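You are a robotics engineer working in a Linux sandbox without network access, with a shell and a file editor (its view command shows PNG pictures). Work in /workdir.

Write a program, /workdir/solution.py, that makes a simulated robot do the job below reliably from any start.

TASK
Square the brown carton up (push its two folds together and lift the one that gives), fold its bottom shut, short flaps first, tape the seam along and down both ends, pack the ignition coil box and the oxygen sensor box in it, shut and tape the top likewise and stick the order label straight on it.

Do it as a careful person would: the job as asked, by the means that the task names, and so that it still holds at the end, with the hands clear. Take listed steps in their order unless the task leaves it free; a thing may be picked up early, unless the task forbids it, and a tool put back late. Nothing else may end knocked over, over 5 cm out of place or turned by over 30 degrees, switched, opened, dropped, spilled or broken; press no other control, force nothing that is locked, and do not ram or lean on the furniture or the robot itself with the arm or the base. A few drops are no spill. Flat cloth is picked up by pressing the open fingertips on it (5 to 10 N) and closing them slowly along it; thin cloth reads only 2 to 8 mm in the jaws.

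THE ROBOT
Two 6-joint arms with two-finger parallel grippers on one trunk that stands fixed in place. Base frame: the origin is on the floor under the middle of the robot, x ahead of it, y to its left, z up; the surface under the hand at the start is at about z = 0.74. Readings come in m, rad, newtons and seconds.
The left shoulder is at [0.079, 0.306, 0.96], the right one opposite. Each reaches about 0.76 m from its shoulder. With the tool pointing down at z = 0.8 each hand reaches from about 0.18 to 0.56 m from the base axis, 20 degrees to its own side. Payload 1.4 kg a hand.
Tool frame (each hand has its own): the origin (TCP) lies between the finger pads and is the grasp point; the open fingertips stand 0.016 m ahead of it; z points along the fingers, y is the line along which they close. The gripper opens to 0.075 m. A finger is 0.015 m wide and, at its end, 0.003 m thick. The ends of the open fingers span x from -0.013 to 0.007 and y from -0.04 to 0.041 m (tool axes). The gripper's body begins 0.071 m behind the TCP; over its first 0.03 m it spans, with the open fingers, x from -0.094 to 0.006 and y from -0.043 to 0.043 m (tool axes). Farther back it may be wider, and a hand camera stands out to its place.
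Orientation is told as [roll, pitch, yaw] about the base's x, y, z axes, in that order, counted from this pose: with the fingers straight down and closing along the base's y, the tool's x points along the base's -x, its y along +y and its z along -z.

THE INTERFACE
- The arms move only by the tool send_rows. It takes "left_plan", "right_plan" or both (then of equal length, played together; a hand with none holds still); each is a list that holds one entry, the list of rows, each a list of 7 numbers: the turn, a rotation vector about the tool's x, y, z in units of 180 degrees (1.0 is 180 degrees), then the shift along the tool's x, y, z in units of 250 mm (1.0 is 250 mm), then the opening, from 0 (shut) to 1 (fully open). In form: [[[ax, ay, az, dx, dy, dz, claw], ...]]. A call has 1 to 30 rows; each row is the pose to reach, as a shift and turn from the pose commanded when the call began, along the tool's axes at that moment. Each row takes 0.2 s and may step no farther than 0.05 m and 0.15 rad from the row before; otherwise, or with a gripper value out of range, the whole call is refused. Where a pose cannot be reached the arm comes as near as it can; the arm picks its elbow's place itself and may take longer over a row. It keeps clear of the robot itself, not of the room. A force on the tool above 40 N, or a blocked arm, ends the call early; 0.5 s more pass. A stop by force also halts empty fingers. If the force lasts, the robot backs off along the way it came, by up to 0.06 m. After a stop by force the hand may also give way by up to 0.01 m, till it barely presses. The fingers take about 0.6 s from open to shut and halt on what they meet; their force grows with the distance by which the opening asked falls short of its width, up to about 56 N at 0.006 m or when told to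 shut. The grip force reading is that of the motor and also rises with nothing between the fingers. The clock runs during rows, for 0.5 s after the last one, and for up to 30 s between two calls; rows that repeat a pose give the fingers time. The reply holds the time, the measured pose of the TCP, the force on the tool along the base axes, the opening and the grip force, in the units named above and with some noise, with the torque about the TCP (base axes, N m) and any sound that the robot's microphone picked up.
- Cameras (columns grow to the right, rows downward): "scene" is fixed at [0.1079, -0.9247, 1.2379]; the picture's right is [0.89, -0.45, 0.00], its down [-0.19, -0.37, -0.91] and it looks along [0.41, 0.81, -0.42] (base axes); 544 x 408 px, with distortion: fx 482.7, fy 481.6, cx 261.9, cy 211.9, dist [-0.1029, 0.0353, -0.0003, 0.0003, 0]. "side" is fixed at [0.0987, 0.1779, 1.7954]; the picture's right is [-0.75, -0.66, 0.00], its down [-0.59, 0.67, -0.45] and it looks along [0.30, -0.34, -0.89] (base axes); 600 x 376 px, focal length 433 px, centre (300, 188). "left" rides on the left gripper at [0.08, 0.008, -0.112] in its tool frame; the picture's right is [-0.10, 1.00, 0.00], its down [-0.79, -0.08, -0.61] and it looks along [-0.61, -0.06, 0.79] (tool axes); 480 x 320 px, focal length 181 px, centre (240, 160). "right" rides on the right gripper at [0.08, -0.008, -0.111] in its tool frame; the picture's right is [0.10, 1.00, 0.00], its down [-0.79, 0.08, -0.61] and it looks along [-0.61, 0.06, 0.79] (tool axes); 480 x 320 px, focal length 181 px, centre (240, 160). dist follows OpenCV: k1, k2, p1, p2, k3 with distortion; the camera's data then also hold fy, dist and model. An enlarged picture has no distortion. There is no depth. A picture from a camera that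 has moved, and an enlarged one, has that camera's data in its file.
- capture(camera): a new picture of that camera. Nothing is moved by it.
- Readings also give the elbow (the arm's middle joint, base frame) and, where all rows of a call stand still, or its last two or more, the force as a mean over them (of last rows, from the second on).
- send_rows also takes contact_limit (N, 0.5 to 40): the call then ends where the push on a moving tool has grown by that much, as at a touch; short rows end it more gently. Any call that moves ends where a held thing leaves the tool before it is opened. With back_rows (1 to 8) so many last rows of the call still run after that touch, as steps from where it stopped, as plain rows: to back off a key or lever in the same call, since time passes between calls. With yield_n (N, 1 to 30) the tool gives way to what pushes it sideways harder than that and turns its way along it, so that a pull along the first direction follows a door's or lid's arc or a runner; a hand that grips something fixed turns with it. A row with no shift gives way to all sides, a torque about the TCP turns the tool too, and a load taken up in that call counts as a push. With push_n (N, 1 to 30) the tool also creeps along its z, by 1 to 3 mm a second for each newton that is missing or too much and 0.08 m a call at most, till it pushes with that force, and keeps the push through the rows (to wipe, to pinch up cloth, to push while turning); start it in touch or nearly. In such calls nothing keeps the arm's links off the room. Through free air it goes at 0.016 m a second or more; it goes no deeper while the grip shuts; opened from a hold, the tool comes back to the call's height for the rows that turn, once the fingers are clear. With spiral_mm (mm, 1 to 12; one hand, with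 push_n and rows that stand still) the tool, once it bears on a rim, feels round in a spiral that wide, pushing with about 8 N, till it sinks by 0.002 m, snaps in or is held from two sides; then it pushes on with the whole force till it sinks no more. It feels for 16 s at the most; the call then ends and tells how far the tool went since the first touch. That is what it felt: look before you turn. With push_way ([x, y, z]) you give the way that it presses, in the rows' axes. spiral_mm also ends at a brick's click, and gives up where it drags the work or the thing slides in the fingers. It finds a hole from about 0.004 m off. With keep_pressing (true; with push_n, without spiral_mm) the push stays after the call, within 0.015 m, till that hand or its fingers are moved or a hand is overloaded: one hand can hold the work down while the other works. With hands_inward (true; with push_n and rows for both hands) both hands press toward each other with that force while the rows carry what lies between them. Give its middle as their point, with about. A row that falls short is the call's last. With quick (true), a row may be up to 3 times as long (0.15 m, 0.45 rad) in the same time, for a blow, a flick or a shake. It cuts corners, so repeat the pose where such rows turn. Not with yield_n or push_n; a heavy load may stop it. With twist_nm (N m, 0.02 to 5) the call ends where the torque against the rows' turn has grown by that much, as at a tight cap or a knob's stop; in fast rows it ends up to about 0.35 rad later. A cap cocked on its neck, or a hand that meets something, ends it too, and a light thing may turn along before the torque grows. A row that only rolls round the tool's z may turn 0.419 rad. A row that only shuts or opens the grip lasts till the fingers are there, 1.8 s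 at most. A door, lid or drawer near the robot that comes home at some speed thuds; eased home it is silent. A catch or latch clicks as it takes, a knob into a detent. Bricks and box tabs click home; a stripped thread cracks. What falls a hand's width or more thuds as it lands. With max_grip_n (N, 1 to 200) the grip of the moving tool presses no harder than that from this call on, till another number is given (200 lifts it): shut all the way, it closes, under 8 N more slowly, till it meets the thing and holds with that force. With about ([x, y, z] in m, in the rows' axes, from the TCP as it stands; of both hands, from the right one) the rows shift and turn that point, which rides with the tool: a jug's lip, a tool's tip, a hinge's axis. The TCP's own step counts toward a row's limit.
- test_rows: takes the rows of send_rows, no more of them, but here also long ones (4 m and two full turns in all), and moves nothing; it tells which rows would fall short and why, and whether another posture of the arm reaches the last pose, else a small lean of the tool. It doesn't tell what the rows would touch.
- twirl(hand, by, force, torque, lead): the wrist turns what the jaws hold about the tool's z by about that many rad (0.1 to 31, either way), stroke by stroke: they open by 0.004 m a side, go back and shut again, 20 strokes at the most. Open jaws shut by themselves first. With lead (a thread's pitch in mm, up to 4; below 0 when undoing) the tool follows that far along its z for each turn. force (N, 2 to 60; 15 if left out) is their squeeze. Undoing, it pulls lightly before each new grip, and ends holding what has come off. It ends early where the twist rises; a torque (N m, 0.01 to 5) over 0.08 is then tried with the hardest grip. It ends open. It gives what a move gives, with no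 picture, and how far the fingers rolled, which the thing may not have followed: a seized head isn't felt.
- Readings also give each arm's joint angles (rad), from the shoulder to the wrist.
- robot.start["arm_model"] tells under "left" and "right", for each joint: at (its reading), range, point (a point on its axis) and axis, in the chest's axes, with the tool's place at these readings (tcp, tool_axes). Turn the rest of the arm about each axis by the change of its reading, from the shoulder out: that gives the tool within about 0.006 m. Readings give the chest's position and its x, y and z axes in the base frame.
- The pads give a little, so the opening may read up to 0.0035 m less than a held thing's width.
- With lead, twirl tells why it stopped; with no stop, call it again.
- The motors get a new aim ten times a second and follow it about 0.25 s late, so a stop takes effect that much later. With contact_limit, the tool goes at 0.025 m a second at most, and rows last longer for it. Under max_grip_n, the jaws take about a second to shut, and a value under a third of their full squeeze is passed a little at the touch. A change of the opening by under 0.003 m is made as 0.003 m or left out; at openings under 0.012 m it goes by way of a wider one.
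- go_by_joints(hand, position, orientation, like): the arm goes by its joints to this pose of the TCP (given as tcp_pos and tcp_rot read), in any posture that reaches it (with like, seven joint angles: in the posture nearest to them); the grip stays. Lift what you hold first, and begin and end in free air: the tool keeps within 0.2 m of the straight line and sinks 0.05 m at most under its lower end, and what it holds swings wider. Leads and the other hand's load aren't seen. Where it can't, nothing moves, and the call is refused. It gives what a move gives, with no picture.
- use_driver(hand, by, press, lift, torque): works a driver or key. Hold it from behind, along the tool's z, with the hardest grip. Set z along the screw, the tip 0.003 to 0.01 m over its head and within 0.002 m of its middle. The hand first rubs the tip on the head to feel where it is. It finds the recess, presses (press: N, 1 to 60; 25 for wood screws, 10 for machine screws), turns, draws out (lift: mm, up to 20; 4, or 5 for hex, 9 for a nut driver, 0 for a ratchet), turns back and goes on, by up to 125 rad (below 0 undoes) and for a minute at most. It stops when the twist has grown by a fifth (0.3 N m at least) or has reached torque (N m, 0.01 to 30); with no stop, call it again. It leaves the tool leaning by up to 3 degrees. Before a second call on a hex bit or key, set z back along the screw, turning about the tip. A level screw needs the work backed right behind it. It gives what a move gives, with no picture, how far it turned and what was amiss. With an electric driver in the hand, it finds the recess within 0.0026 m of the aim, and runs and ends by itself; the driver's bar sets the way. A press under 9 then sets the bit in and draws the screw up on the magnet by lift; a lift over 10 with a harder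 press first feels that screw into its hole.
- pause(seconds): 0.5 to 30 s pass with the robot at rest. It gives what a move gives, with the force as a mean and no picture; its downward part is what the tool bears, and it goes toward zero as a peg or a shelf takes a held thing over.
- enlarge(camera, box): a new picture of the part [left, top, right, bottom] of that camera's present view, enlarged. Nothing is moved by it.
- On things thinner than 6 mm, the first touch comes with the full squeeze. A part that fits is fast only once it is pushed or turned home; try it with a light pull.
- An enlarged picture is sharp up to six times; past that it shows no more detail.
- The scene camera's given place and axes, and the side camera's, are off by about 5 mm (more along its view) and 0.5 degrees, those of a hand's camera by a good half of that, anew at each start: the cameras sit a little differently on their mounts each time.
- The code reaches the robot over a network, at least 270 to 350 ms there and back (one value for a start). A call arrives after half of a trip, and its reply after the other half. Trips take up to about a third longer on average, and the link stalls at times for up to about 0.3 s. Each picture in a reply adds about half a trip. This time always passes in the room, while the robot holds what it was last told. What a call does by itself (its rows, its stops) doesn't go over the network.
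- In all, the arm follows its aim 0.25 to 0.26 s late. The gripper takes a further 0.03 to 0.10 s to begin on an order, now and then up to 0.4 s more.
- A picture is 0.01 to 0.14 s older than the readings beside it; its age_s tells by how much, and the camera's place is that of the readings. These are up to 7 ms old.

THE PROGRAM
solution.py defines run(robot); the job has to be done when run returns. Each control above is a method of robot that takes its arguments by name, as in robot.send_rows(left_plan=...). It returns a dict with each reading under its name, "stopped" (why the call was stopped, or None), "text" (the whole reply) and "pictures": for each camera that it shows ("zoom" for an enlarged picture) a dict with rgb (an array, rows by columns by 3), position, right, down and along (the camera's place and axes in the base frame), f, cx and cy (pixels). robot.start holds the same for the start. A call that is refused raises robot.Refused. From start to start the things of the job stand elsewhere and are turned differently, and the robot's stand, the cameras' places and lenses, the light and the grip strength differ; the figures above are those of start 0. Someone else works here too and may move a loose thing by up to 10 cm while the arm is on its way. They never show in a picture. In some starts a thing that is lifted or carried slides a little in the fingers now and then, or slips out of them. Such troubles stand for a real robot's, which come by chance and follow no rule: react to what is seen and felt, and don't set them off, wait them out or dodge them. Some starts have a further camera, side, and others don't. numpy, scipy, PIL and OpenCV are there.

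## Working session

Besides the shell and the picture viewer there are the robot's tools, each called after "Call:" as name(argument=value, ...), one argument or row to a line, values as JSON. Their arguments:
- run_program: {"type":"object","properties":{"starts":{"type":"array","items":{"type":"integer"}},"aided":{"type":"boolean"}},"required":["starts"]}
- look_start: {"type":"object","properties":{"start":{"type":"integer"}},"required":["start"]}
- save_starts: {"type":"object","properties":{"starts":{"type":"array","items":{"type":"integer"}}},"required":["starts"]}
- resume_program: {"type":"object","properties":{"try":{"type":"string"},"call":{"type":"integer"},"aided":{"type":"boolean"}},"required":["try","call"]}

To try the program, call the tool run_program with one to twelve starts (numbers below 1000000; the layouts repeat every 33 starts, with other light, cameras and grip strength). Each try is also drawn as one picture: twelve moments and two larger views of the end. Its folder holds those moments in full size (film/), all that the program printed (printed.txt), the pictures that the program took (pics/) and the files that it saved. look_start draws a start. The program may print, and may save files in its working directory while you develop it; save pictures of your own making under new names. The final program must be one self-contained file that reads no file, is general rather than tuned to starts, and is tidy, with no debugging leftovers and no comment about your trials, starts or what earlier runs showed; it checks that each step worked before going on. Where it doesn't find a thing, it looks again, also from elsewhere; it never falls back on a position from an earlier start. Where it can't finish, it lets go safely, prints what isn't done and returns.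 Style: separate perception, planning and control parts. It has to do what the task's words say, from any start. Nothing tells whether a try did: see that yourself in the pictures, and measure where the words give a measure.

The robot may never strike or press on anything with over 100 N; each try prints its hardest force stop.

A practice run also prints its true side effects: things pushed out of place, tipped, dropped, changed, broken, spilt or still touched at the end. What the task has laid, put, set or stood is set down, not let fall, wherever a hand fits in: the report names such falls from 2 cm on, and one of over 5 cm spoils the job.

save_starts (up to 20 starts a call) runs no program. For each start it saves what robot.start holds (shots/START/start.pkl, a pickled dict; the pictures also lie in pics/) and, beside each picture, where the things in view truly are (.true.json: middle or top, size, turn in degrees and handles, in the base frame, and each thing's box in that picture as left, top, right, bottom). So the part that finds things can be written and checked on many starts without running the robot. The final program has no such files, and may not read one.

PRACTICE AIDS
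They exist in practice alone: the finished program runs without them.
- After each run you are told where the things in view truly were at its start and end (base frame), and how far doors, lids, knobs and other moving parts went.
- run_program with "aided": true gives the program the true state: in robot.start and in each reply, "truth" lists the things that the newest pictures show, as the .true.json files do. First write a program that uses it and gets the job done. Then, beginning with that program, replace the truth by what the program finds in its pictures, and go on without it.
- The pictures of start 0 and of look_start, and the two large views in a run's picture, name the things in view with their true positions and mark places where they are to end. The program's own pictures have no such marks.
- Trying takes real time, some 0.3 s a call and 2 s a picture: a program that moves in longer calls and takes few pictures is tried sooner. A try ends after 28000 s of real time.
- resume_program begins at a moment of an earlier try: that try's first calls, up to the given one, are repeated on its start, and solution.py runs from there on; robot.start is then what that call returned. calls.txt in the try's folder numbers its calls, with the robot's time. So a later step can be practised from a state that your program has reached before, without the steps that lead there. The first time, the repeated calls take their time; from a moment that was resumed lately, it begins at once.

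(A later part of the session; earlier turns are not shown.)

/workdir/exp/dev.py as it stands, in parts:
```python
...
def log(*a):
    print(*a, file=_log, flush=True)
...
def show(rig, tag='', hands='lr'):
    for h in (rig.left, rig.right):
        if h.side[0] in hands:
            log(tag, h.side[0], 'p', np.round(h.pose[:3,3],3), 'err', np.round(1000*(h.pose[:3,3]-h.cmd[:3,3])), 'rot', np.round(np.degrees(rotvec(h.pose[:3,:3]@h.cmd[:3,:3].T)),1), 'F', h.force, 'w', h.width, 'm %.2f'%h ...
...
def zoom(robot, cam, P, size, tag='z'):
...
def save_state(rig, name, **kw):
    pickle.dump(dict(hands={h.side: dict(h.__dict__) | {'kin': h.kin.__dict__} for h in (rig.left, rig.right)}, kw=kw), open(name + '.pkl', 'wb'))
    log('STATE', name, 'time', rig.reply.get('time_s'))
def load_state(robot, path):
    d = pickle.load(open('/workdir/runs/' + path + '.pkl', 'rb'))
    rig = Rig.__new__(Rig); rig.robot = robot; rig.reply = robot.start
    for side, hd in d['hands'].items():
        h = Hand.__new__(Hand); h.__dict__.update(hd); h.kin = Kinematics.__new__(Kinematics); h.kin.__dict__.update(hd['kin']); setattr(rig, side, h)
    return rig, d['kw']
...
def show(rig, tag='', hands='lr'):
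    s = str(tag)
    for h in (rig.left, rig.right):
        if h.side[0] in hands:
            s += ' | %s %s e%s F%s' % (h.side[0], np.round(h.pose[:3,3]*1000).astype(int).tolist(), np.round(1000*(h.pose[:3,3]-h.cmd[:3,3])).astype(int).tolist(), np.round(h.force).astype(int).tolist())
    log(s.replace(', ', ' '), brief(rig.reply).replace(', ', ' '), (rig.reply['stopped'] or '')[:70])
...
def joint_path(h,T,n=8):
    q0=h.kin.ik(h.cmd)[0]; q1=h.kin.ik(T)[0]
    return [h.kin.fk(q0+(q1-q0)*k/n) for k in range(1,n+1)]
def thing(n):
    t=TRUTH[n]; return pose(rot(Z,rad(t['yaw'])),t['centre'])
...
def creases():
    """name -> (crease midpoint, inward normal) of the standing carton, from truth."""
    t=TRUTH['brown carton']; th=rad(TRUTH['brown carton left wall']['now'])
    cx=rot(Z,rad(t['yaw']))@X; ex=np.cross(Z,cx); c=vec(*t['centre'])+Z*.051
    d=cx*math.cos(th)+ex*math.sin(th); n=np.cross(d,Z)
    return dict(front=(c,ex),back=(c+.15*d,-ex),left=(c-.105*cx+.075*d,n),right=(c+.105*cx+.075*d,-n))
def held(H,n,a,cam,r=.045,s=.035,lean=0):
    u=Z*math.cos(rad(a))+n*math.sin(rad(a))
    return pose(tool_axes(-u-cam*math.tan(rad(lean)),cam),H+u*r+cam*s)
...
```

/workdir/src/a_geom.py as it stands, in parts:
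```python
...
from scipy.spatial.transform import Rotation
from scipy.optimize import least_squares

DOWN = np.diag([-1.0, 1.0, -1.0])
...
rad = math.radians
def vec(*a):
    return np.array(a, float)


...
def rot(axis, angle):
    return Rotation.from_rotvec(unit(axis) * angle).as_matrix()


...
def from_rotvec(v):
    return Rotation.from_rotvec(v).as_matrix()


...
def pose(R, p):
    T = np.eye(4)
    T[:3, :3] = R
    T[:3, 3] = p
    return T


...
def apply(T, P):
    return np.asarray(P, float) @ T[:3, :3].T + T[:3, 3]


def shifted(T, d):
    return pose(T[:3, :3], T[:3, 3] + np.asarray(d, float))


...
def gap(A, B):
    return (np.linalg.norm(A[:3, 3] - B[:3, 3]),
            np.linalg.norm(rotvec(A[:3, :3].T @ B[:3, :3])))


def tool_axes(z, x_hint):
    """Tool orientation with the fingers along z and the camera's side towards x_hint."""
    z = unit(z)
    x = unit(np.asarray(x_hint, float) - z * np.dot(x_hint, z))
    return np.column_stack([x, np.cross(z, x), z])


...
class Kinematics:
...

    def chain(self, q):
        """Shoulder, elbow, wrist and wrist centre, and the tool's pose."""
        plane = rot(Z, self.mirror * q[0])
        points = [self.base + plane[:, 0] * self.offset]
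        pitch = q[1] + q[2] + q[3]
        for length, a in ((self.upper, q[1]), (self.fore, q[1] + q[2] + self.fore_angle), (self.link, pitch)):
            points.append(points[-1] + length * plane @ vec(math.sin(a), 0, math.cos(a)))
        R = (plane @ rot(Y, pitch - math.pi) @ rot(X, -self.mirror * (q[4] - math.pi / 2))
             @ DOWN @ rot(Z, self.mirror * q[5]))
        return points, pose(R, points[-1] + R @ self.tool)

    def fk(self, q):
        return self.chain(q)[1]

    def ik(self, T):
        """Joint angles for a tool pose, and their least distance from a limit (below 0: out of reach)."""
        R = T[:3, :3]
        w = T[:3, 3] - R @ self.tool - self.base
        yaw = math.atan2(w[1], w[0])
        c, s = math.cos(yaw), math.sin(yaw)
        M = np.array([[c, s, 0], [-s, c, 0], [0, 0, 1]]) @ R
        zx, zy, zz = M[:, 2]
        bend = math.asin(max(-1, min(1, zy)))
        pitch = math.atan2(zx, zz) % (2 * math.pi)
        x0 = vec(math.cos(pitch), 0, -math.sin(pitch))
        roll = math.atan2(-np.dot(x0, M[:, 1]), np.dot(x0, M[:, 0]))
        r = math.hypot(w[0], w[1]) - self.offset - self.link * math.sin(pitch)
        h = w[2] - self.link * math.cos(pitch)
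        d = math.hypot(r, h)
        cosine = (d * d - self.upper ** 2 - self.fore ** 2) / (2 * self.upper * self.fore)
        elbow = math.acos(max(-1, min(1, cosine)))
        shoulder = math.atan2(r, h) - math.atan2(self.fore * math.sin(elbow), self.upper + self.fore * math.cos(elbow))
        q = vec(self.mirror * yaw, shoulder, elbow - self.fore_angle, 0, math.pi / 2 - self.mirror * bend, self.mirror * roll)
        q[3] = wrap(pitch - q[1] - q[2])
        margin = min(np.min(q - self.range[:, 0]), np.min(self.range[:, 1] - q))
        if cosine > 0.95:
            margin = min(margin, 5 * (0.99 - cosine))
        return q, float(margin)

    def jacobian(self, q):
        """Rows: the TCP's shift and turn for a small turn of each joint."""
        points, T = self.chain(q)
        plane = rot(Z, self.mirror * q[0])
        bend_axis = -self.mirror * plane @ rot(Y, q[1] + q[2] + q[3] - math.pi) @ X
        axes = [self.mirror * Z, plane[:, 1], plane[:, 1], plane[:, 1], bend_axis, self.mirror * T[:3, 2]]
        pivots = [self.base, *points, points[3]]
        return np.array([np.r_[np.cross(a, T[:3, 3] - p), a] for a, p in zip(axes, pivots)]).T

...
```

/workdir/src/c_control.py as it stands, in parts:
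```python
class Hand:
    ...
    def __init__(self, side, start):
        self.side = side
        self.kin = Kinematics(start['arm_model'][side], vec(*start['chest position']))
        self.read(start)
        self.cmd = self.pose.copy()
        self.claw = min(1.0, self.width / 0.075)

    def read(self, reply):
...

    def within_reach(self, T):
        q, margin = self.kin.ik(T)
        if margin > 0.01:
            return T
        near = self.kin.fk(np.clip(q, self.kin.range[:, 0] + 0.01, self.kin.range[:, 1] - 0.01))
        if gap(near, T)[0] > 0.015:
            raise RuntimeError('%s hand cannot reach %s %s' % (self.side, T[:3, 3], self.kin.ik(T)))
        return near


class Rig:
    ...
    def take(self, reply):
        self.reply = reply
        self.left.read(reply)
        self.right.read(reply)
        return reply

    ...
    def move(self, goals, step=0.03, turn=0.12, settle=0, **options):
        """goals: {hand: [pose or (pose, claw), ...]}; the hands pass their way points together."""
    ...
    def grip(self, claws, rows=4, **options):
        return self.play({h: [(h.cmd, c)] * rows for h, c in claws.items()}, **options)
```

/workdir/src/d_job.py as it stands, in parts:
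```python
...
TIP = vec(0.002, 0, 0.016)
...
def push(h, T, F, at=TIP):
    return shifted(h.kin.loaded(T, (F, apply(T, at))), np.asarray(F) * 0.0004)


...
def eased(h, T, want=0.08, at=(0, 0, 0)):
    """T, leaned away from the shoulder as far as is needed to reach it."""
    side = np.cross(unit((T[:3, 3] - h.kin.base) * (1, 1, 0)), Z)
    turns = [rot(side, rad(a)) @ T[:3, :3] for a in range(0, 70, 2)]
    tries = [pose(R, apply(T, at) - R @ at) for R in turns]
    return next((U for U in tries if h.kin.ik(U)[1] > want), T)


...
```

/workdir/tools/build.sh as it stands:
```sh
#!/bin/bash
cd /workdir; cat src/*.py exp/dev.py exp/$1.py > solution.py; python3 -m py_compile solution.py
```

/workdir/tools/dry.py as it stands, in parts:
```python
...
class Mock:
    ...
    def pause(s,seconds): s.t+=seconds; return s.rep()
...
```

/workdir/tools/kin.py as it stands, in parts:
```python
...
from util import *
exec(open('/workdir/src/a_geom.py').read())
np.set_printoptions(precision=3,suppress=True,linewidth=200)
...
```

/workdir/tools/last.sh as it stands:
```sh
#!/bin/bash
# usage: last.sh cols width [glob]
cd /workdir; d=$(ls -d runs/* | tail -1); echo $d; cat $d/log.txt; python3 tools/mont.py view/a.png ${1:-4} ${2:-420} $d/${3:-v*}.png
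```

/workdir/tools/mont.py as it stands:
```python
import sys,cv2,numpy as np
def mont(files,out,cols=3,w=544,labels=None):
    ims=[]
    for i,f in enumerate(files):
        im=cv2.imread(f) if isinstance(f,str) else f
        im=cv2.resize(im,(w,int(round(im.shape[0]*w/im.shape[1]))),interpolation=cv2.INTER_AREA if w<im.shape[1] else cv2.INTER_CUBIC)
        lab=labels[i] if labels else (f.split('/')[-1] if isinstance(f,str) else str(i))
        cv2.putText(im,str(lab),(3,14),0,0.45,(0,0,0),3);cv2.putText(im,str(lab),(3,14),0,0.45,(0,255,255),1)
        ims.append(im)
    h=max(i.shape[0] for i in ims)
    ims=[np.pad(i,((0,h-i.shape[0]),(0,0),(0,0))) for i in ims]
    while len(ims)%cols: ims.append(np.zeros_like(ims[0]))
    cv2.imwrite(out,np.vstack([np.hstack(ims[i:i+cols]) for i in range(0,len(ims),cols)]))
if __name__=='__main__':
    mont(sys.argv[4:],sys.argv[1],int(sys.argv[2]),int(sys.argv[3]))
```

View /workdir/view/a.png

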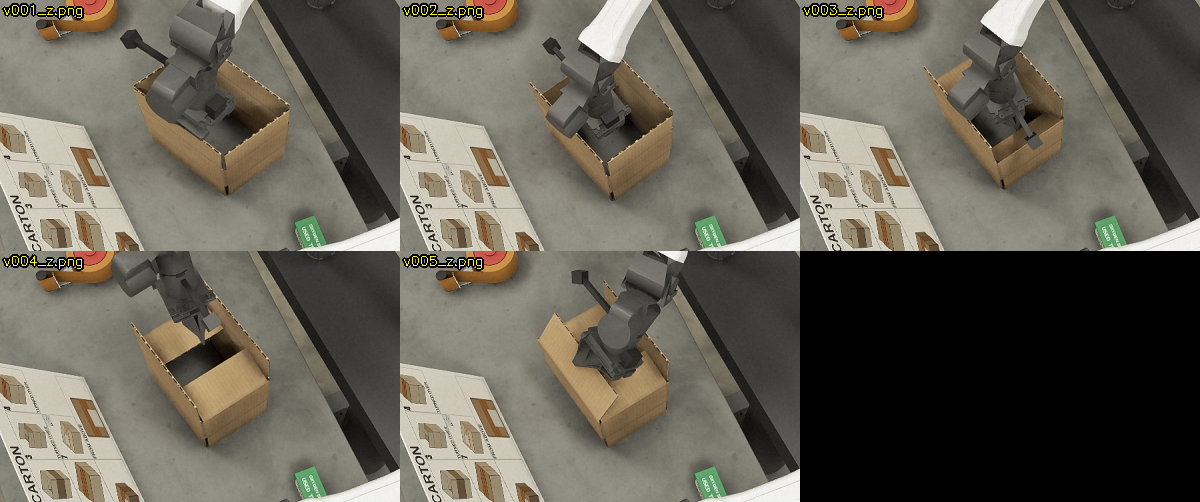

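```bash
cd /workdir
cat >> exp/dev.py <<'E'
def ramp(h,H,n,x,z,lam,F,s=0,yaw=0):
    c=vec(-.003-s*.707,0,.016-s*.707)
    o=tool_axes(-Z-n*math.tan(rad(lam)),rot(Z,rad(yaw))@-n)
    return push(h,eased(h,pose(o,H+n*x+Z*z-o@c),.1,c),F,c)
def arc(a,r=.075,t=.004): return r*math.sin(rad(a))-t*math.cos(rad(a)), r*math.cos(rad(a))+t*math.sin(rad(a))
E
cat > exp/e14.py <<'E'
def run(robot):
    rig,kw=load_state(robot,'033_start13/stood'); L,R=rig.left,rig.right
    look=lambda: zoom(robot,'side',(.42,-.15,.85),0.5)
    look(); R.claw=0
    for side,yaw in (('right',0),('left',-10)):
        H,n=creases()[side]; H=H-Z*.004+n*.002
        rig.move({R:joint_path(R,ramp(R,H,n,0,.125,30,0*Z,.02,yaw))+[ramp(R,H,n,0,.087,30,0*Z,.02,yaw)]})
        for a,lam,s in ((0,30,.02),(20,30,.02),(40,30,.02),(55,33,.02),(70,36,.022),(85,38,.026)):
            rig.move({R:[ramp(R,H,n,*arc(a),lam,-7*Z+n*7*math.tan(rad(45-lam)),s,yaw)]},step=.008); show(rig,a,'r')
        def tip(x,z,lam,V,f=0): return ramp(R,H,n,x,z,lam,-V*Z-n*f,0,yaw)
        for w in ((.05,.002,20,8),(.05,0,0,8),(.048,-.015,0,8),(.044,-.028,0,8,1),(.04,-.038,0,8,2)):
            rig.move({R:[tip(*w)]},step=.008); show(rig,w[1],'r')
        if side=='left': rig.take(robot.pause(seconds=20)); show(rig,'held','r')
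        rig.move({R:[tip(.046,-.02,0,3),tip(.05,0,0,0),tip(.05,.035,0,0)]},step=.006); show(rig,'  rest','r')
        for z in (0,-.008):
            rig.move({R:[tip(.05,z,0,2)]},step=.008); show(rig,'  again','r')
            rig.move({R:[tip(.05,.03,0,0)]},step=.004); show(rig,'  rest','r')
        rig.move({R:[tip(.05,.1,20,0)]})
    look(); save_state(rig,'short')
    cr=creases(); H,n=cr['back']; cam=np.cross(Z,n); ex=-n; ey=-cam
    c=(cr['back'][0]+cr['front'][0])/2
    R.claw=.6; L.claw=1
    G=lambda a,r=.05: held(H,n,a,cam,r,.08,0)
    def lp(x,z,F,w=.075,y=.07):
        o=tool_axes(-Z-ey*math.tan(rad(33)),ey)
        return push(L,pose(o,c+ex*x+ey*y+Z*z-o@TIP),F),w/.075
    rig.move({R:joint_path(R,eased(R,G(10,.12)))+[G(10)],L:joint_path(L,lp(-.055,.13,0*Z)[0])+[lp(-.055,.06,0*Z)]}); show(rig,'pre')
    rig.grip({R:0},rows=4,max_grip_n=200); show(rig,'grip','r')
    for a in (15,22,30,40,48):
        rig.move({R:[push(R,G(a),-4*Z)]},step=.008,turn=.06); show(rig,a,'r'); log('      M',rig.reply['right_moment'])
    look()
    for a,f in ((0,1),(15,4),(30,5),(45,4)):
        x,z=arc(a,.062)
        rig.move({L:[lp(x-.073+.0375,z,ex*f-Z*f*.8)],R:[push(R,G(48),-3*Z-ex*f*.7)]},step=.008); show(rig,a)
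    rig.move({L:[lp(0,.036,-6*Z,.055)],R:[push(R,G(52),-2*Z)]},step=.008); show(rig,'straddle')
    look()
    rig.grip({R:.35},rows=3); rig.move({R:[(G(52,.11),.35),(eased(R,shifted(G(30,.16),-ey*.05)),.35)]},step=.015); show(rig,'off')
    for z,V,w in ((.025,10,.045),(.012,15,.035),(.004,20,.03),(.004,24,.03)):
        rig.move({L:[lp(0,z,-V*Z,w)]},step=.008); show(rig,V,'l')
    look(); save_state(rig,'shut')
E
tools/build.sh e14 && python3 tools/dry.py 13 033_start13/stood | tail -8
```

```text
call ['44']
dry ok 62 calls 136 s
```

Call:
resume_program(
  try="033_start13",
  call=44,
  aided=true,
)

```text
start 13: the program ran to its end; ended at 252 s after 63 calls; force stops 0; side effects: wj carton left is still touched; wj carton front bottom is still touched; picture: runs/037_start13/film.png
truly, at the start (base frame, m): brown carton middle [0.407, -0.147, 0.742], turned -106.0 degrees; ignition coil box middle [0.535, 0.071, 0.762], turned -91.0 degrees; brown carton inside top [0.364, -0.134, 0.818], turned -106.0 degrees; oxygen sensor box middle [0.316, 0.153, 0.76], turned 83.0 degrees; order label middle [0.425, 0.237, 0.815], turned -83.0 degrees; brown carton front bottom flap middle [0.322, -0.122, 0.742], turned to 0.0 degrees (shut 90.0, open 0.0); brown carton left bottom flap middle [0.334, -0.094, 0.748], turned to 0.0 degrees (shut 90.0, open 0.0); brown carton left wall middle [0.416, -0.118, 0.748], turned to 2.0 degrees (shut 90.0, open 0.0); brown carton back wall middle [0.365, -0.291, 0.751], turned to 178.0 degrees (shut 90.0, open 0.0); brown carton back bottom flap middle [0.28, -0.266, 0.751], turned to 0.0 degrees (shut 90.0, open 0.0); brown carton front top flap middle [0.492, -0.172, 0.742], turned to 0.0 degrees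 (shut 90.0, open 0.0); brown carton left top flap middle [0.497, -0.142, 0.748], turned to 0.0 degrees (shut 90.0, open 0.0); brown carton back top flap middle [0.45, -0.316, 0.751], turned to 0.0 degrees (shut 90.0, open 0.0); label feeder middle [0.458, 0.241, 0.777], turned -83.0 degrees; red tape gun middle [0.473, -0.476, 0.769], turned -15.0 degrees; leaflet middle [0.723, -0.099, 0.873], turned -89.0 degrees
truly, at the end (base frame, m): brown carton middle [0.326, -0.134, 0.866], turned -129.0 degrees; ignition coil box middle [0.319, 0.307, 0.762], turned -92.0 degrees; brown carton inside top [0.385, -0.182, 0.911], turned -129.0 degrees; oxygen sensor box middle [0.316, 0.153, 0.76], turned 83.0 degrees; order label middle [0.425, 0.237, 0.815], turned -83.0 degrees; brown carton left bottom flap middle [0.427, -0.129, 0.919], turned to 81.9 degrees (shut 90.0, open 0.0); brown carton left wall middle [0.452, -0.1, 0.866], turned to 88.6 degrees (shut 90.0, open 0.0); brown carton back bottom flap middle [0.444, -0.234, 0.955], turned to -1.4 degrees (shut 90.0, open 0.0); brown carton front bottom flap middle [0.331, -0.138, 0.955], turned to 10.4 degrees (shut 90.0, open 0.0); brown carton right bottom flap middle [0.341, -0.238, 0.923], turned to 75.6 degrees (shut 90.0, open 0.0); brown carton left top flap middle [0.451, -0.101, 0.781], turned to 1.0 degrees (shut 90.0, open 0.0); brown carton front top flap middle [0.325, -0.134, 0.778], turned to -1.4 degrees (shut 90.0, open 0.0); brown carton back wall middle [0.443, -0.233, 0.867], turned to 91.4 degrees (shut 90.0, open 0.0); brown carton right wall middle [0.318, -0.267, 0.867], turned to 88.6 degrees (shut 90.0, open 0.0); brown carton back top flap middle [0.442, -0.232, 0.778], turned to 1.7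 degrees (shut 90.0, open 0.0); brown carton right top flap middle [0.317, -0.267, 0.782], turned to -0.0 degrees (shut 90.0, open 0.0)
truly, parts that move: brown carton front bottom flap turns from 90 (shut) to 0 (open) degrees: 0 at the start, -3.4 to 10.5 on the way, 10.4 at the end; brown carton left bottom flap turns from 90 (shut) to 0 (open) degrees: 0 at the start, 0 to 135.3 on the way, 81.9 at the end; brown carton left wall turns from 90 (shut) to 0 (open) degrees: 2 at the start, 2 to 92.5 on the way, 88.6 at the end; brown carton back wall turns from 90 (shut) to 0 (open) degrees: 178 at the start, 87.5 to 178 on the way, 91.4 at the end; brown carton back bottom flap turns from 90 (shut) to 0 (open) degrees: 0 at the start, -4.2 to 1.2 on the way, -1.4 at the end; brown carton front top flap turns from 90 (shut) to 0 (open) degrees: 0 at the start, -1.4 to 1.6 on the way, -1.4 at the end; brown carton left top flap turns from 90 (shut) to 0 (open) degrees: 0 at the start, 0 to 1 on the way, 1 at the end; brown carton back top flap turns from 90 (shut) to 0 (open) degrees: 0 at the start, 0 to 2.1 on the way, 1.7 at the end
```

```bash
cd /workdir && tools/last.sh 3 400 | cut -c1-190 | sed 's/ [a-z]tf=-\?[12]\b//g; s/ t90//; s/ 0.866//'
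```

```text
runs/037_start13
0 | r [433 -241 1001] e[4 -9 32] F[-2 0 8]  C=[0.315 -0.151 0.868] y-66 bbf=1 lw=76 
20 | r [429 -223 1001] e[5 -17 35] F[0 -2 8]  C=[0.315 -0.149] y-66 lw=76 rbf=9 
40 | r [425 -201 994] e[5 -18 40] F[-1 -2 10]  C=[0.316 -0.149] y-66 bbf=-4 lw=76 rbf=26 
55 | r [421 -180 977] e[4 -10 36] F[-2 1 8]  C=[0.328 -0.145 0.867] y-73 bbf=-3 lw=84 rbf=48 
70 | r [419 -175 944] e[3 -11 20] F[-1 -3 4]  C=[0.332 -0.142] y-76 bbf=-2 lw=87 rbf=74 
85 | r [420 -174 934] e[4 -10 28] F[-2 -3 4]  C=[0.333 -0.141] y-76 bbf=-1 lw=87 rbf=85 
0.002 | r [422 -178 917] e[5 -9 14] F[1 0 4]  C=[0.332 -0.14] y-76 bbf=-1 lw=88 rbf=108 
0 | r [424 -185 918] e[9 -3 12] F[3 1 6]  C=[0.332 -0.14] y-76 bbf=-1 lw=88 rbf=111 
-0.015 | r [424 -185 906] e[9 -2 15] F[2 1 4]  C=[0.332 -0.14] y-76 bbf=-1 lw=88 rbf=128 
-0.028 | r [422 -190 894] e[7 4 15] F[0 1 3]  C=[0.333 -0.149] y-76 bbf=-1 lw=87 rbf=133 
-0.038 | r [421 -199 881] e[6 4 12] F[0 1 3]  C=[0.334 -0.165] y-76 bbf=-1 lw=86 rbf=136 
  rest | r [422 -184 960] e[-1 -1 -4] F[0 0 -1]  C=[0.337 -0.175] y-76 bbf=-1 lw=87 rbf=76 
  again | r [423 -184 928] e[2 -1 5] F[1 0 1]  C=[0.337 -0.175] y-76 bbf=-1 lw=87 rbf=93 
  rest | r [422 -184 954] e[-1 0 -5] F[1 0 0]  C=[0.337 -0.175] y-76 bbf=-1 lw=87 rbf=76 
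  again | r [423 -183 923] e[2 0 8] F[0 0 1]  C=[0.337 -0.176] y-76 bbf=-1 lw=87 rbf=96 
  rest | r [422 -185 956] e[-1 -1 -3] F[0 0 0]  C=[0.337 -0.176] y-76 bbf=-1 lw=87 rbf=96 
0 | r [384 -48 1003] e[1 14 38] F[-2 0 9]  C=[0.338 -0.176] y-77 bbf=-1 lw=87 rbf=76 
20 | r [388 -67 1001] e[-1 20 38] F[-2 1 8]  C=[0.338 -0.176] y-77 bbf=-1 lbf=12 lw=87 rbf=76 
40 | r [394 -97 985] e[2 13 33] F[-1 -1 8]  C=[0.338 -0.175 0.867] y-77 bbf=-1 lbf=40 lw=87 rbf=76 
55 | r [396 -114 957] e[1 7 17] F[0 0 4]  C=[0.339 -0.18] y-76 bbf=-1 lbf=66 lw=87 rbf=76 
70 | r [398 -118 943] e[2 10 20] F[-1 1 4]  C=[0.339 -0.182] y-76 bbf=-1 lbf=77 lw=87 rbf=76 
85 | r [399 -120 925] e[2 8 20] F[2 1 6]  C=[0.339 -0.182] y-76 bbf=-1 lbf=96 lw=87 rbf=93 
0.002 | r [393 -118 912] e[5 9 10] F[1 0 2]  C=[0.336 -0.187] y-76 bbf=-1 lbf=110 lw=87 rbf=94 
0 | r [390 -111 912] e[9 8 9] F[-1 0 2]  C=[0.335 -0.187] y-76 bbf=-1 lbf=116 lw=87 rbf=94 
-0.015 | r [386 -113 898] e[15 9 13] F[2 0 2]  C=[0.335 -0.187] y-76 bbf=-1 lbf=130 lw=87 rbf=78 
-0.028 | r [386 -106 885] e[3 0 7] F[-3 -2 2]  C=[0.332 -0.174] y-77 bbf=-1 lbf=134 lw=87 rbf=76 
-0.038 | r [386 -101 880] e[5 -4 12] F[0 -1 3]  C=[0.331 -0.169] y-77 bbf=-1 lbf=135 lw=87 rbf=78 
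held | r [386 -101 880] e[5 -4 12] F[0 -1 3]  C=[0.331 -0.169] y-77 bbf=-1 lbf=135 lw=87 rbf=78 
  rest | r [393 -109 961] e[-2 -1 -3] F[-2 0 -1]  C=[0.314 -0.154] y-79 bbf=-1 fbf=-1 lbf=82 lw=90 rbf=76 
  again | r [392 -110 928] e[1 1 6] F[0 0 1]  C=[0.314 -0.154] y-79 bbf=-1 fbf=-1 lbf=82 lw=90 rbf=76 
  rest | r [394 -109 955] e[-1 -1 -4] F[0 1 -1]  C=[0.314 -0.154] y-79 bbf=-1 fbf=-1 lbf=82 lw=90 rbf=76 
  again | r [392 -111 921] e[1 0 7] F[1 0 0]  C=[0.314 -0.154] y-79 bbf=-1 fbf=-1 lbf=82 lw=90 rbf=76 
  rest | r [394 -109 956] e[0 -1 -3] F[2 1 2]  C=[0.314 -0.154] y-79 bbf=-1 fbf=-1 lbf=82 lw=90 rbf=76 
STATE short time 212.4
pre | l [319 -74 987] e[0 0 -4] F[3 -2 1] | r [497 -200 999] e[29 6 32] F[2 1 8]  C=[0.334 -0.144 0.889] y-78 t99 bbf=-2 fbf=-1 lbf=82 lw=87 rbf=76 
grip | r [472 -205 977] e[5 0 10] F[0 -1 1]  C=[0.317 -0.153] y-76 bbf=-1 fbf=-1 lbf=82 lw=87 rbf=76 
15 | r [454 -208 949] e[1 -2 0] F[2 0 1]  C=[0.317 -0.153] y-76 bbf=-1 fbf=-1 lbf=82 lw=87 rbf=76 
      M [-0.02, 0.0, 0.04]
22 | r [446 -210 945] e[1 -1 0] F[2 1 0]  C=[0.317 -0.153] y-76 bbf=-1 fbf=-1 lbf=82 lw=87 rbf=76 
      M [0.01, 0.0, 0.0]
30 | r [439 -211 942] e[2 0 3] F[2 1 2]  C=[0.317 -0.153] y-76 bbf=-1 fbf=-1 lbf=82 lw=87 rbf=76 
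      M [0.01, 0.03, 0.05]
40 | r [435 -211 940] e[7 2 10] F[1 -1 1]  C=[0.317 -0.153] y-76 bbf=-1 fbf=-1 lbf=82 lw=87 rbf=80 
      M [0.02, -0.03, 0.03]
48 | r [432 -212 937] e[10 3 15] F[1 2 4]  C=[0.317 -0.153] y-76 bbf=-1 fbf=-1 lbf=82 lw=87 rbf=83 
      M [0.07, 0.02, 0.04]
0 | l [334 -69 992] e[-6 0 2] F[-2 1 0] | r [432 -212 938] e[8 3 12] F[1 1 1]  C=[0.32 -0.15] y-78 bbf=-1 lbf=82 lw=88 rbf=83 
15 | l [356 -63 986] e[-16 -6 5] F[-4 1 -1] | r [432 -216 939] e[16 4 21] F[3 2 3]  C=[0.333 -0.149] y-88 t89 bbf=-1 fbf=-3 lbf=82 lw=92 rbf=84 
30 | l [372 -59 980] e[-21 -8 7] F[-4 1 1] | r [430 -219 937] e[17 2 21] F[4 2 0]  C=[0.329 -0.147] y-99 bbf=-1 fbf=2 lbf=82 lw=92 rbf=86 
45 | l [383 -54 972] e[-18 -3 6] F[-3 2 2] | r [429 -220 936] e[13 -1 18] F[2 1 2]  C=[0.331 -0.143] y-106 bbf=-1 fbf=2 lbf=82 lw=92 rbf=88 
straddle | l [365 -48 941] e[2 1 4] F[-2 2 -1] | r [433 -216 939] e[4 -2 7] F[1 0 0]  C=[0.332 -0.14] y-109 bbf=-1 lbf=82 lw=92 rbf=86 
off | l [364 -48 941] e[1 1 4] F[-1 2 0] | r [404 -268 1056] e[-4 0 1] F[-2 1 -2]  C=[0.313 -0.129] y-129 bbf=-1 lbf=82 lw=89 rbf=76 
10 | l [357 -42 922] e[3 -4 15] F[-3 4 2]  C=[0.319 -0.128] y-130 bbf=-1 fbf=4 lbf=82 lw=88 rbf=76 
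15 | l [362 -47 917] e[20 -26 43] F[0 0 12]  C=[0.325 -0.134] y-129 bbf=-1 fbf=7 lbf=82 lw=88 rbf=76 
20 | l [366 -50 913] e[37 -45 66] F[0 1 18]  C=[0.326 -0.134] y-129 bbf=-1 fbf=10 lbf=82 lw=89 rbf=76 
24 | l [365 -48 910] e[46 -56 77] F[-1 1 20]  C=[0.326 -0.134] y-129 bbf=-1 fbf=10 lbf=82 lw=89 rbf=76 
STATE shut time 251.2
```

View /workdir/view/a.png

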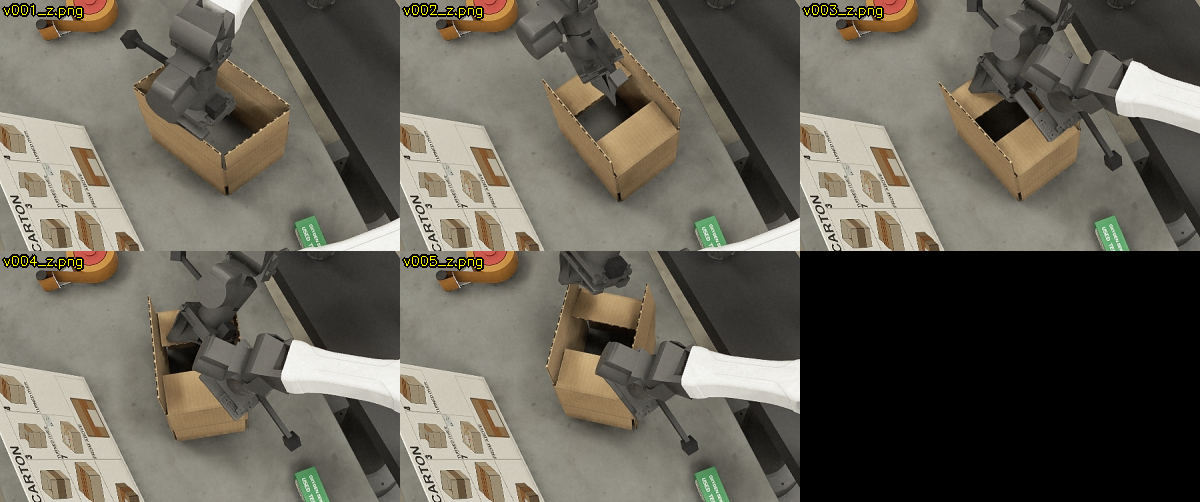

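```bash
cd /workdir
python3 - <<'E'
s=open('/workdir/src/a_geom.py').read()
a=s.index("    def chain(self, q):"); b=s.index("    def ik(self, T):")
s=s[:a]+'''    def chain(self, q):
        """Shoulder, elbow, wrist and wrist centre, the tool's axes and the TCP, for one posture or many."""
        q = np.asarray(q)
        yaw, pitch = self.mirror * q[..., 0], q[..., 1:4].sum(-1)
        out = np.stack([np.cos(yaw), np.sin(yaw), 0 * yaw], -1)
        points = [self.base + out * self.offset]
        for length, a in ((self.upper, q[..., 1]), (self.fore, q[..., 1] + q[..., 2] + self.fore_angle), (self.link, pitch)):
            points.append(points[-1] + length * (out * np.sin(a)[..., None] + Z * np.cos(a)[..., None]))
        wrist = Rotation.from_euler('ZYX', np.stack([yaw, pitch - math.pi, self.mirror * (math.pi / 2 - q[..., 4])], -1))
        R = wrist.as_matrix() @ DOWN @ Rotation.from_rotvec(self.mirror * q[..., 5:6] * Z).as_matrix()
        return points, R, points[-1] + R @ self.tool

    def fk(self, q):
        return pose(*self.chain(q)[1:])

'''+s[b:]
s=s.replace('''        points, T = self.chain(q)
        plane = rot(Z, self.mirror * q[0])''','''        points, R, tcp = self.chain(q)
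        plane = rot(Z, self.mirror * q[0])''').replace("self.mirror * T[:3, 2]]","self.mirror * R[:, 2]]").replace("np.cross(a, T[:3, 3] - p), a]","np.cross(a, tcp - p), a]")
s=s[:s.index("SHELL = ")].rstrip()+"\n"
open('/workdir/src/a_geom.py','w').write(s)
E
cat > src/b_plan.py <<'E'


TABLE = 0.74


class Block:
    """A box that the arms have to keep clear of."""

    def __init__(self, T, low, high):
        low, high = vec(*low), vec(*high)
        self.T, self.half = pose(T[:3, :3], apply(T, (low + high) / 2)), (high - low) / 2

    def distance(self, P):
        d = np.abs((P - self.T[:3, 3]) @ self.T[:3, :3]) - self.half
        return np.linalg.norm(np.maximum(d, 0), axis=-1) + np.minimum(d.max(-1), 0)


TRUNK = [Block(np.eye(4), (-0.3, -0.43, 0), (0.17, 0.43, 0.856)), Block(np.eye(4), (-0.1, -0.05, 0), (0, 0.05, 2))]


def hand_balls(width):
    """Balls (x, y, z, radius) in the tool frame that cover the gripper and its camera."""
    finger = [(0.002, 0.001, 0.011, 0.006), (-0.006, 0.003, -0.004, 0.011), (-0.01, 0.007, -0.025, 0.016),
              (-0.03, 0.006, -0.025, 0.012), (-0.012, 0.01, -0.05, 0.018), (-0.048, 0.01, -0.048, 0.015),
              (-0.083, 0.01, -0.06, 0.015)]
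    balls = [(x, s * (y + width / 2), z, r) for x, y, z, r in finger for s in (1, -1)]
    balls += [(x, y, -0.076, 0.016) for x in (-0.008, -0.044, -0.08) for y in (-0.03, 0.03)]
    balls += [(-0.044, 0, -0.11, 0.033), (-0.044, 0, -0.166, 0.04), (0.01, 0, -0.123, 0.012), (0.045, 0, -0.123, 0.012),
              (0.085, 0, -0.123, 0.024)]
    return np.array(balls)


def arm_balls(kin, Q, balls):
    """Centres (postures x balls x 3) and radii of the balls that cover an arm and what it carries."""
    (shoulder, elbow, wrist, centre), R, tcp = kin.chain(Q)
    across = np.cross(Z, (shoulder - kin.base) / kin.offset)
    motor = np.cross(across, (wrist - centre) / kin.link)
    links = [elbow + (wrist - elbow) * s for s in (0, 0.25, 0.5, 0.75, 1)] + [(shoulder + elbow) / 2, centre + motor * 0.064]
    centres = np.concatenate([np.stack(links, 1), np.einsum('nij,mj->nmi', R, balls[:, :3]) + tcp[:, None]], 1)
    return centres, np.r_[0.055, 0.04, 0.04, 0.04, 0.045, 0.045, 0.035, balls[:, 3]]


def clearance(kin, Q, balls, blocks, other=None):
    """For each posture, the least gap to the table, the trunk, the blocks and the other arm's balls."""
    P, r = arm_balls(kin, np.atleast_2d(Q), balls)
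    gaps = [P[..., 2] - TABLE] + [b.distance(P) for b in TRUNK + list(blocks)]
    if other is not None:
        gaps.append((cdist(P.reshape(-1, 3), other[0][0]) - other[1]).min(1).reshape(P.shape[:2]))
    return (np.min(gaps, 0) - r).min(1)


def route(kin, q0, q1, room, margin=0.035):
    """A short, smooth way between two postures that keeps the margin where it can; room(Q) gives the gaps."""
    s = np.linspace(0, 1, 25)[:, None]
    line = q0 + (q1 - q0) * s
    ends = room(line[[0, -1]])
    want = np.minimum(margin, np.minimum(ends[0] + 0.15 * s, ends[1] + 0.15 * (1 - s)))[:, 0]
    if np.all(room(line) >= want - 0.003):
        return line
    low, high = np.minimum(kin.range[:, 0] + 0.06, line.min(0)), np.maximum(kin.range[:, 1] - 0.06, line.max(0))
    low[2] = min(0.75, line[:, 2].min())
    bumps = np.sin(math.pi * s * (1, 2, 3)) / (1, 2, 3)
    rng, best = np.random.default_rng(0), np.zeros((3, 6))
    for spread in (0.4, 0.3, 0.2, 0.15, 0.1, 0.07, 0.05):
        bends = best + rng.normal(size=(70, 3, 6)) * spread * rng.uniform(0, 1.5, (70, 1, 1))
        bends[0] = best
        Q = np.clip(line + bumps @ bends, low, high)
        short = np.maximum(0, want - room(Q.reshape(-1, 6)).reshape(len(Q), -1))
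        cost = np.linalg.norm(np.diff(Q, axis=1), axis=2).sum(1) + 20 * short.sum(1) + 150 * short.max(1)
        best, way = bends[cost.argmin()], Q[cost.argmin()]
    return way
E
sed -i 's/^from scipy.optimize import least_squares/from scipy.optimize import least_squares\nfrom scipy.spatial.distance import cdist/' src/a_geom.py
sed -i '/^TABLE = 0.74/d' src/d_job.py
cat >> src/c_control.py <<'E'

    def room(self, hand, blocks, load=None):
        """The function that tells the gaps of that arm's postures to the blocks and to the other arm."""
        other = self.left if hand is self.right else self.right
        still = arm_balls(other.kin, other.kin.ik(other.cmd)[0][None], other.balls())
        return lambda Q: clearance(hand.kin, Q, hand.balls(), blocks, still)

    def travel(self, hand, goal, blocks, then=(), **options):
        """Goes round the blocks to the goal, and on through the poses in then."""
        room = self.room(hand, blocks)
        way = route(hand.kin, hand.kin.ik(hand.cmd)[0], hand.kin.ik(hand.within_reach(goal))[0], room)
        log('      route', hand.side, np.round(room(way)[[0, -1]], 3), round(room(way)[2:-2].min(), 3))
        poses, kept = [hand.kin.fk(q) for q in way], [hand.cmd]
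        for T, after in zip(poses[1:], poses[2:]):
            d, a = gap(kept[-1], after)
            if d > 0.035 or a > 0.13:
                kept.append(T)
        return self.move({hand: kept[1:] + [goal, *then]}, step=0.035, turn=0.13, **options)
E
python3 - <<'E'
s=open('/workdir/src/c_control.py').read()
s=s.replace('''        self.claw = min(1.0, self.width / 0.075)
''','''        self.claw = min(1.0, self.width / 0.075)
''').replace('''    def within_reach(self, T):''','''    load = np.zeros((0, 4))

    def balls(self):
        return np.vstack([hand_balls(max(self.width, self.claw * 0.075)), self.load])

    def within_reach(self, T):''')
open('/workdir/src/c_control.py','w').write(s)
E
cat >> exp/dev.py <<'E'
def standing_frame():
    cr=creases(); c=(cr['back'][0]+cr['front'][0])/2; ex=cr['front'][1]
    return pose(np.column_stack([ex,np.cross(Z,ex),Z]),c)
def others(top=.075):
    B=[Block(thing('leaflet'),(-.21,-.1,-.135),(.21,.1,.135))]
    if top is not None: B.append(Block(standing_frame(),(-.08,-.115,-.18),(.08,.115,top)))
    return B
E
cat > exp/e14.py <<'E'
def short_flap(rig,side,yaw,hold):
    R=rig.right; R.claw=0
    H,n=creases()[side]; H=H-Z*.004+n*.002
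    rig.travel(R,ramp(R,H,n,0,.125,30,0*Z,.02,yaw),others(),[ramp(R,H,n,0,.087,30,0*Z,.02,yaw)])
    rig.move({R:[ramp(R,H,n,*arc(a),lam,-V*Z+n*V*math.tan(rad(45-lam)),s,yaw) for a,lam,s,V in ((0,30,.02,7),(20,30,.02,8),(40,30,.02,8),(55,33,.02,7),(70,36,.02,6),(85,38,.02,6))]},step=.008); show(rig,'ramp','r')
    def tip(x,z,lam,V,f=0): return ramp(R,H,n,x,z,lam,-V*Z-n*f,0,yaw)
    rig.move({R:[tip(.055,.002,20,6),tip(.055,0,0,6),tip(.052,-.015,0,5),tip(.05,-.028,0,4,1)]},step=.008); show(rig,'deep','r')
    for i in range(3):
        d=apply(R.pose,TIP)[2]-(H[2]-.037)
        if abs(d)>.002: rig.move({R:[shifted(R.cmd,-Z*d)]},step=.004); show(rig,'  %.3f'%d,'r')
    for i in range(hold//30): rig.take(robot_.pause(seconds=30))
    show(rig,'held','r')
    rig.move({R:[tip(.052,-.02,0,2),tip(.055,0,0,0),tip(.055,.035,0,0),tip(.055,.1,15,0)]},step=.008); show(rig,'  rest','r')
def run(robot):
    global robot_; robot_=robot
    rig,kw=load_state(robot,'033_start13/stood'); L,R=rig.left,rig.right
    look=lambda: zoom(robot,'side',(.42,-.15,.85),0.6)
    look()
    short_flap(rig,'right',0,30); look()
    short_flap(rig,'left',-10,30)
    look(); save_state(rig,'short')
    cr=creases(); H,n=cr['back']; cam=np.cross(Z,n); ex=-n; ey=-cam
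    R.claw=1; L.claw=1
    G=lambda a,r=.05: held(H,n,a,cam,r,.08,0)
    rig.travel(R,G(15,.12),others(),[G(15,.09),G(10)]); show(rig,'pre','r')
    rig.grip({R:0},rows=4,max_grip_n=200); show(rig,'grip','r'); log(R.width)
    ex=rot(Z,rad(22))@X; ey=np.cross(Z,ex); c=vec(.40,-.15,.917); H=c+ex*.075; n=-ex; cam=-ey
    rig.move({R:[shifted(R.cmd,Z*.008),shifted(G(10),Z*.008),G(10)]},step=.008); show(rig,'set','r')
    for a in (16,23,30,40,48):
        rig.move({R:[push(R,G(a),-4*Z)]},step=.008,turn=.06); show(rig,a,'r'); log('      M',rig.reply['right_moment'])
    look()
    def lp(x,z,F,w=.075,y=.07):
        o=tool_axes(-Z-ey*math.tan(rad(33)),ey)
        return push(L,pose(o,c+ex*x+ey*y+Z*z-o@TIP),F),w/.075
    rig.travel(L,lp(-.06,.11,0*Z)[0],others(),[lp(-.06,.062,0*Z)]); show(rig,'pre')
    for a,f in ((0,1),(15,4),(30,5),(45,4)):
        x,z=arc(a,.062)
        rig.move({L:[lp(x-.073+.0375,z,ex*f-Z*f*.8)],R:[push(R,G(48),-3*Z-ex*f*.7)]},step=.008); show(rig,a)
    rig.move({L:[lp(0,.036,-6*Z,.055)],R:[push(R,G(52),-2*Z)]},step=.008); show(rig,'straddle')
    look()
    rig.grip({R:.35},rows=3); rig.move({R:[(G(52,.11),.35),(eased(R,shifted(G(30,.16),-ey*.05)),.35)]},step=.015); show(rig,'off')
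    for z,V,w in ((.025,10,.045),(.012,15,.035),(.004,20,.03),(.004,24,.03)):
        rig.move({L:[lp(0,z,-V*Z,w)]},step=.008); show(rig,V,'l')
    look(); save_state(rig,'shut')
E
tools/build.sh e14 && time python3 tools/dry.py 13 033_start13/stood | tail -8; grep route /tmp/dry/log.txt
```

```text
call ['44']
dry ok 38 calls 145 s
      route right [0.014 0.037] 0.038
      route right [0.021 0.042] 0.036
      route right [0.019 0.014] 0.035
      route left [0.131 0.027] 0.039
real	0m1.766s
user	0m1.672s
sys	0m0.194s
```

Call:
resume_program(
  try="033_start13",
  call=44,
  aided=true,
)

```text
start 13: the program crashed; ended at 116 s after 2 calls; force stops 0; side effects: none; picture: runs/038_start13/film.png
truly, at the start (base frame, m): brown carton middle [0.407, -0.147, 0.742], turned -106.0 degrees; ignition coil box middle [0.535, 0.071, 0.762], turned -91.0 degrees; brown carton inside top [0.364, -0.134, 0.818], turned -106.0 degrees; oxygen sensor box middle [0.316, 0.153, 0.76], turned 83.0 degrees; order label middle [0.425, 0.237, 0.815], turned -83.0 degrees; brown carton front bottom flap middle [0.322, -0.122, 0.742], turned to 0.0 degrees (shut 90.0, open 0.0); brown carton left bottom flap middle [0.334, -0.094, 0.748], turned to 0.0 degrees (shut 90.0, open 0.0); brown carton left wall middle [0.416, -0.118, 0.748], turned to 2.0 degrees (shut 90.0, open 0.0); brown carton back wall middle [0.365, -0.291, 0.751], turned to 178.0 degrees (shut 90.0, open 0.0); brown carton back bottom flap middle [0.28, -0.266, 0.751], turned to 0.0 degrees (shut 90.0, open 0.0); brown carton front top flap middle [0.492, -0.172, 0.742], turned to 0.0 degrees (shut 90.0, open 0.0); brown carton left top flap middle [0.497, -0.142, 0.748], turned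 to 0.0 degrees (shut 90.0, open 0.0); brown carton back top flap middle [0.45, -0.316, 0.751], turned to 0.0 degrees (shut 90.0, open 0.0); label feeder middle [0.458, 0.241, 0.777], turned -83.0 degrees; red tape gun middle [0.473, -0.476, 0.769], turned -15.0 degrees; leaflet middle [0.723, -0.099, 0.873], turned -89.0 degrees
truly, at the end (base frame, m): brown carton middle [0.315, -0.149, 0.866], turned -66.0 degrees; ignition coil box middle [0.319, 0.307, 0.762], turned -92.0 degrees; brown carton inside top [0.385, -0.118, 0.911], turned -66.0 degrees; oxygen sensor box middle [0.316, 0.153, 0.76], turned 83.0 degrees; order label middle [0.425, 0.237, 0.815], turned -83.0 degrees; brown carton back bottom flap middle [0.465, -0.122, 0.955], turned to 1.2 degrees (shut 90.0, open 0.0); brown carton right bottom flap middle [0.433, -0.234, 0.951], turned to -0.0 degrees (shut 90.0, open 0.0); brown carton back wall middle [0.466, -0.122, 0.866], turned to 103.9 degrees (shut 90.0, open 0.0); brown carton left bottom flap middle [0.348, -0.038, 0.951], turned to 0.0 degrees (shut 90.0, open 0.0); brown carton front bottom flap middle [0.315, -0.149, 0.955], turned to 0.2 degrees (shut 90.0, open 0.0); brown carton right wall middle [0.433, -0.234, 0.866], turned to 76.1 degrees (shut 90.0, open 0.0); label feeder middle [0.458, 0.241, 0.777], turned -83.0 degrees; brown carton left wall middle [0.348, -0.038, 0.866], turned to 76.1 degrees (shut 90.0, open 0.0); brown carton back top flap middle [0.466, -0.122, 0.778], turned to 0.0 degrees (shut 90.0, open 0.0); brown carton right top flap middle [0.433, -0.234, 0.782], turned to -0.0 degrees (shut 90.0, open 0.0); brown carton left top flap middle [0.348, -0.038, 0.782], turned to 1.0 degrees (shut 90.0, open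 0.0)
truly, parts that move: brown carton front bottom flap turns from 90 (shut) to 0 (open) degrees: 0 at the start, 0 to 0.2 on the way, 0.2 at the end; brown carton left bottom flap turns from 90 (shut) to 0 (open) degrees: 0 at the start, 0 to 0 on the way, 0 at the end; brown carton left wall turns from 90 (shut) to 0 (open) degrees: 2 at the start, 2 to 76.1 on the way, 76.1 at the end; brown carton back wall turns from 90 (shut) to 0 (open) degrees: 178 at the start, 103.9 to 178 on the way, 103.9 at the end; brown carton back bottom flap turns from 90 (shut) to 0 (open) degrees: 0 at the start, 0 to 1.2 on the way, 1.2 at the end; brown carton front top flap turns from 90 (shut) to 0 (open) degrees: 0 at the start, 0 to 0 on the way, 0 at the end; brown carton left top flap turns from 90 (shut) to 0 (open) degrees: 0 at the start, 0 to 1 on the way, 1 at the end; brown carton back top flap turns from 90 (shut) to 0 (open) degrees: 0 at the start, 0 to 0 on the way, 0 at the end
Traceback (most recent call last):
  File "solution.py", line 635, in run
    short_flap(rig,'right',0,30); look()
    ~~~~~~~~~~^^^^^^^^^^^^^^^^^^
  File "solution.py", line 620, in short_flap
    rig.travel(R,ramp(R,H,n,0,.125,30,0*Z,.02,yaw),others(),[ramp(R,H,n,0,.087,30,0*Z,.02,yaw)])
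                                                   ~~~~~~^^
  File "solution.py", line 614, in others
    B=[Block(thing('leaflet'),(-.21,-.1,-.135),(.21,.1,.135))]
             ~~~~~^^^^^^^^^^^
  File "solution.py", line 584, in thing
    t=TRUTH[n]; return pose(rot(Z,rad(t['yaw'])),t['centre'])
      ~~~~~^^^
KeyError: 'leaflet'
```

```bash
cd /workdir && tools/last.sh 3 400 | cut -c1-190 | sed 's/ [a-z]tf=-\?[12]\b//g; s/ t90//; s/ 0.866//' | grep -v route
```

```text
runs/038_start13
```

View /workdir/view/a.png

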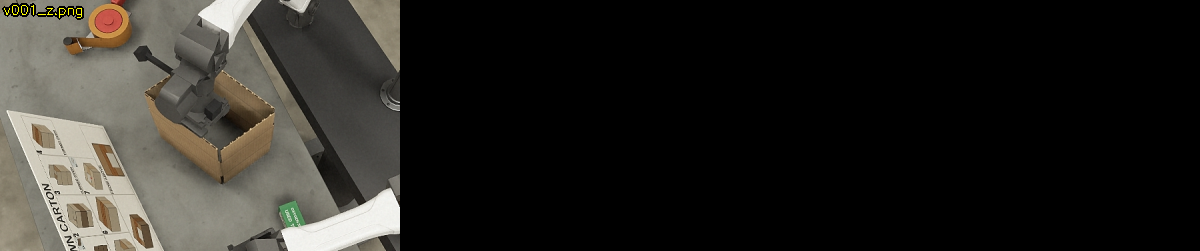

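```bash
cd /workdir && sed -i "s/B=\[Block(thing('leaflet'),/B=[Block(thing('leaflet') if 'leaflet' in TRUTH else pose(rot(Z,rad(-89)),(.723,-.099,.873)),/" exp/dev.py && tools/build.sh e14 && python3 tools/dry.py 13 033_start13/stood | tail -3
```

```text
call ['44']
dry ok 38 calls 145 s
```

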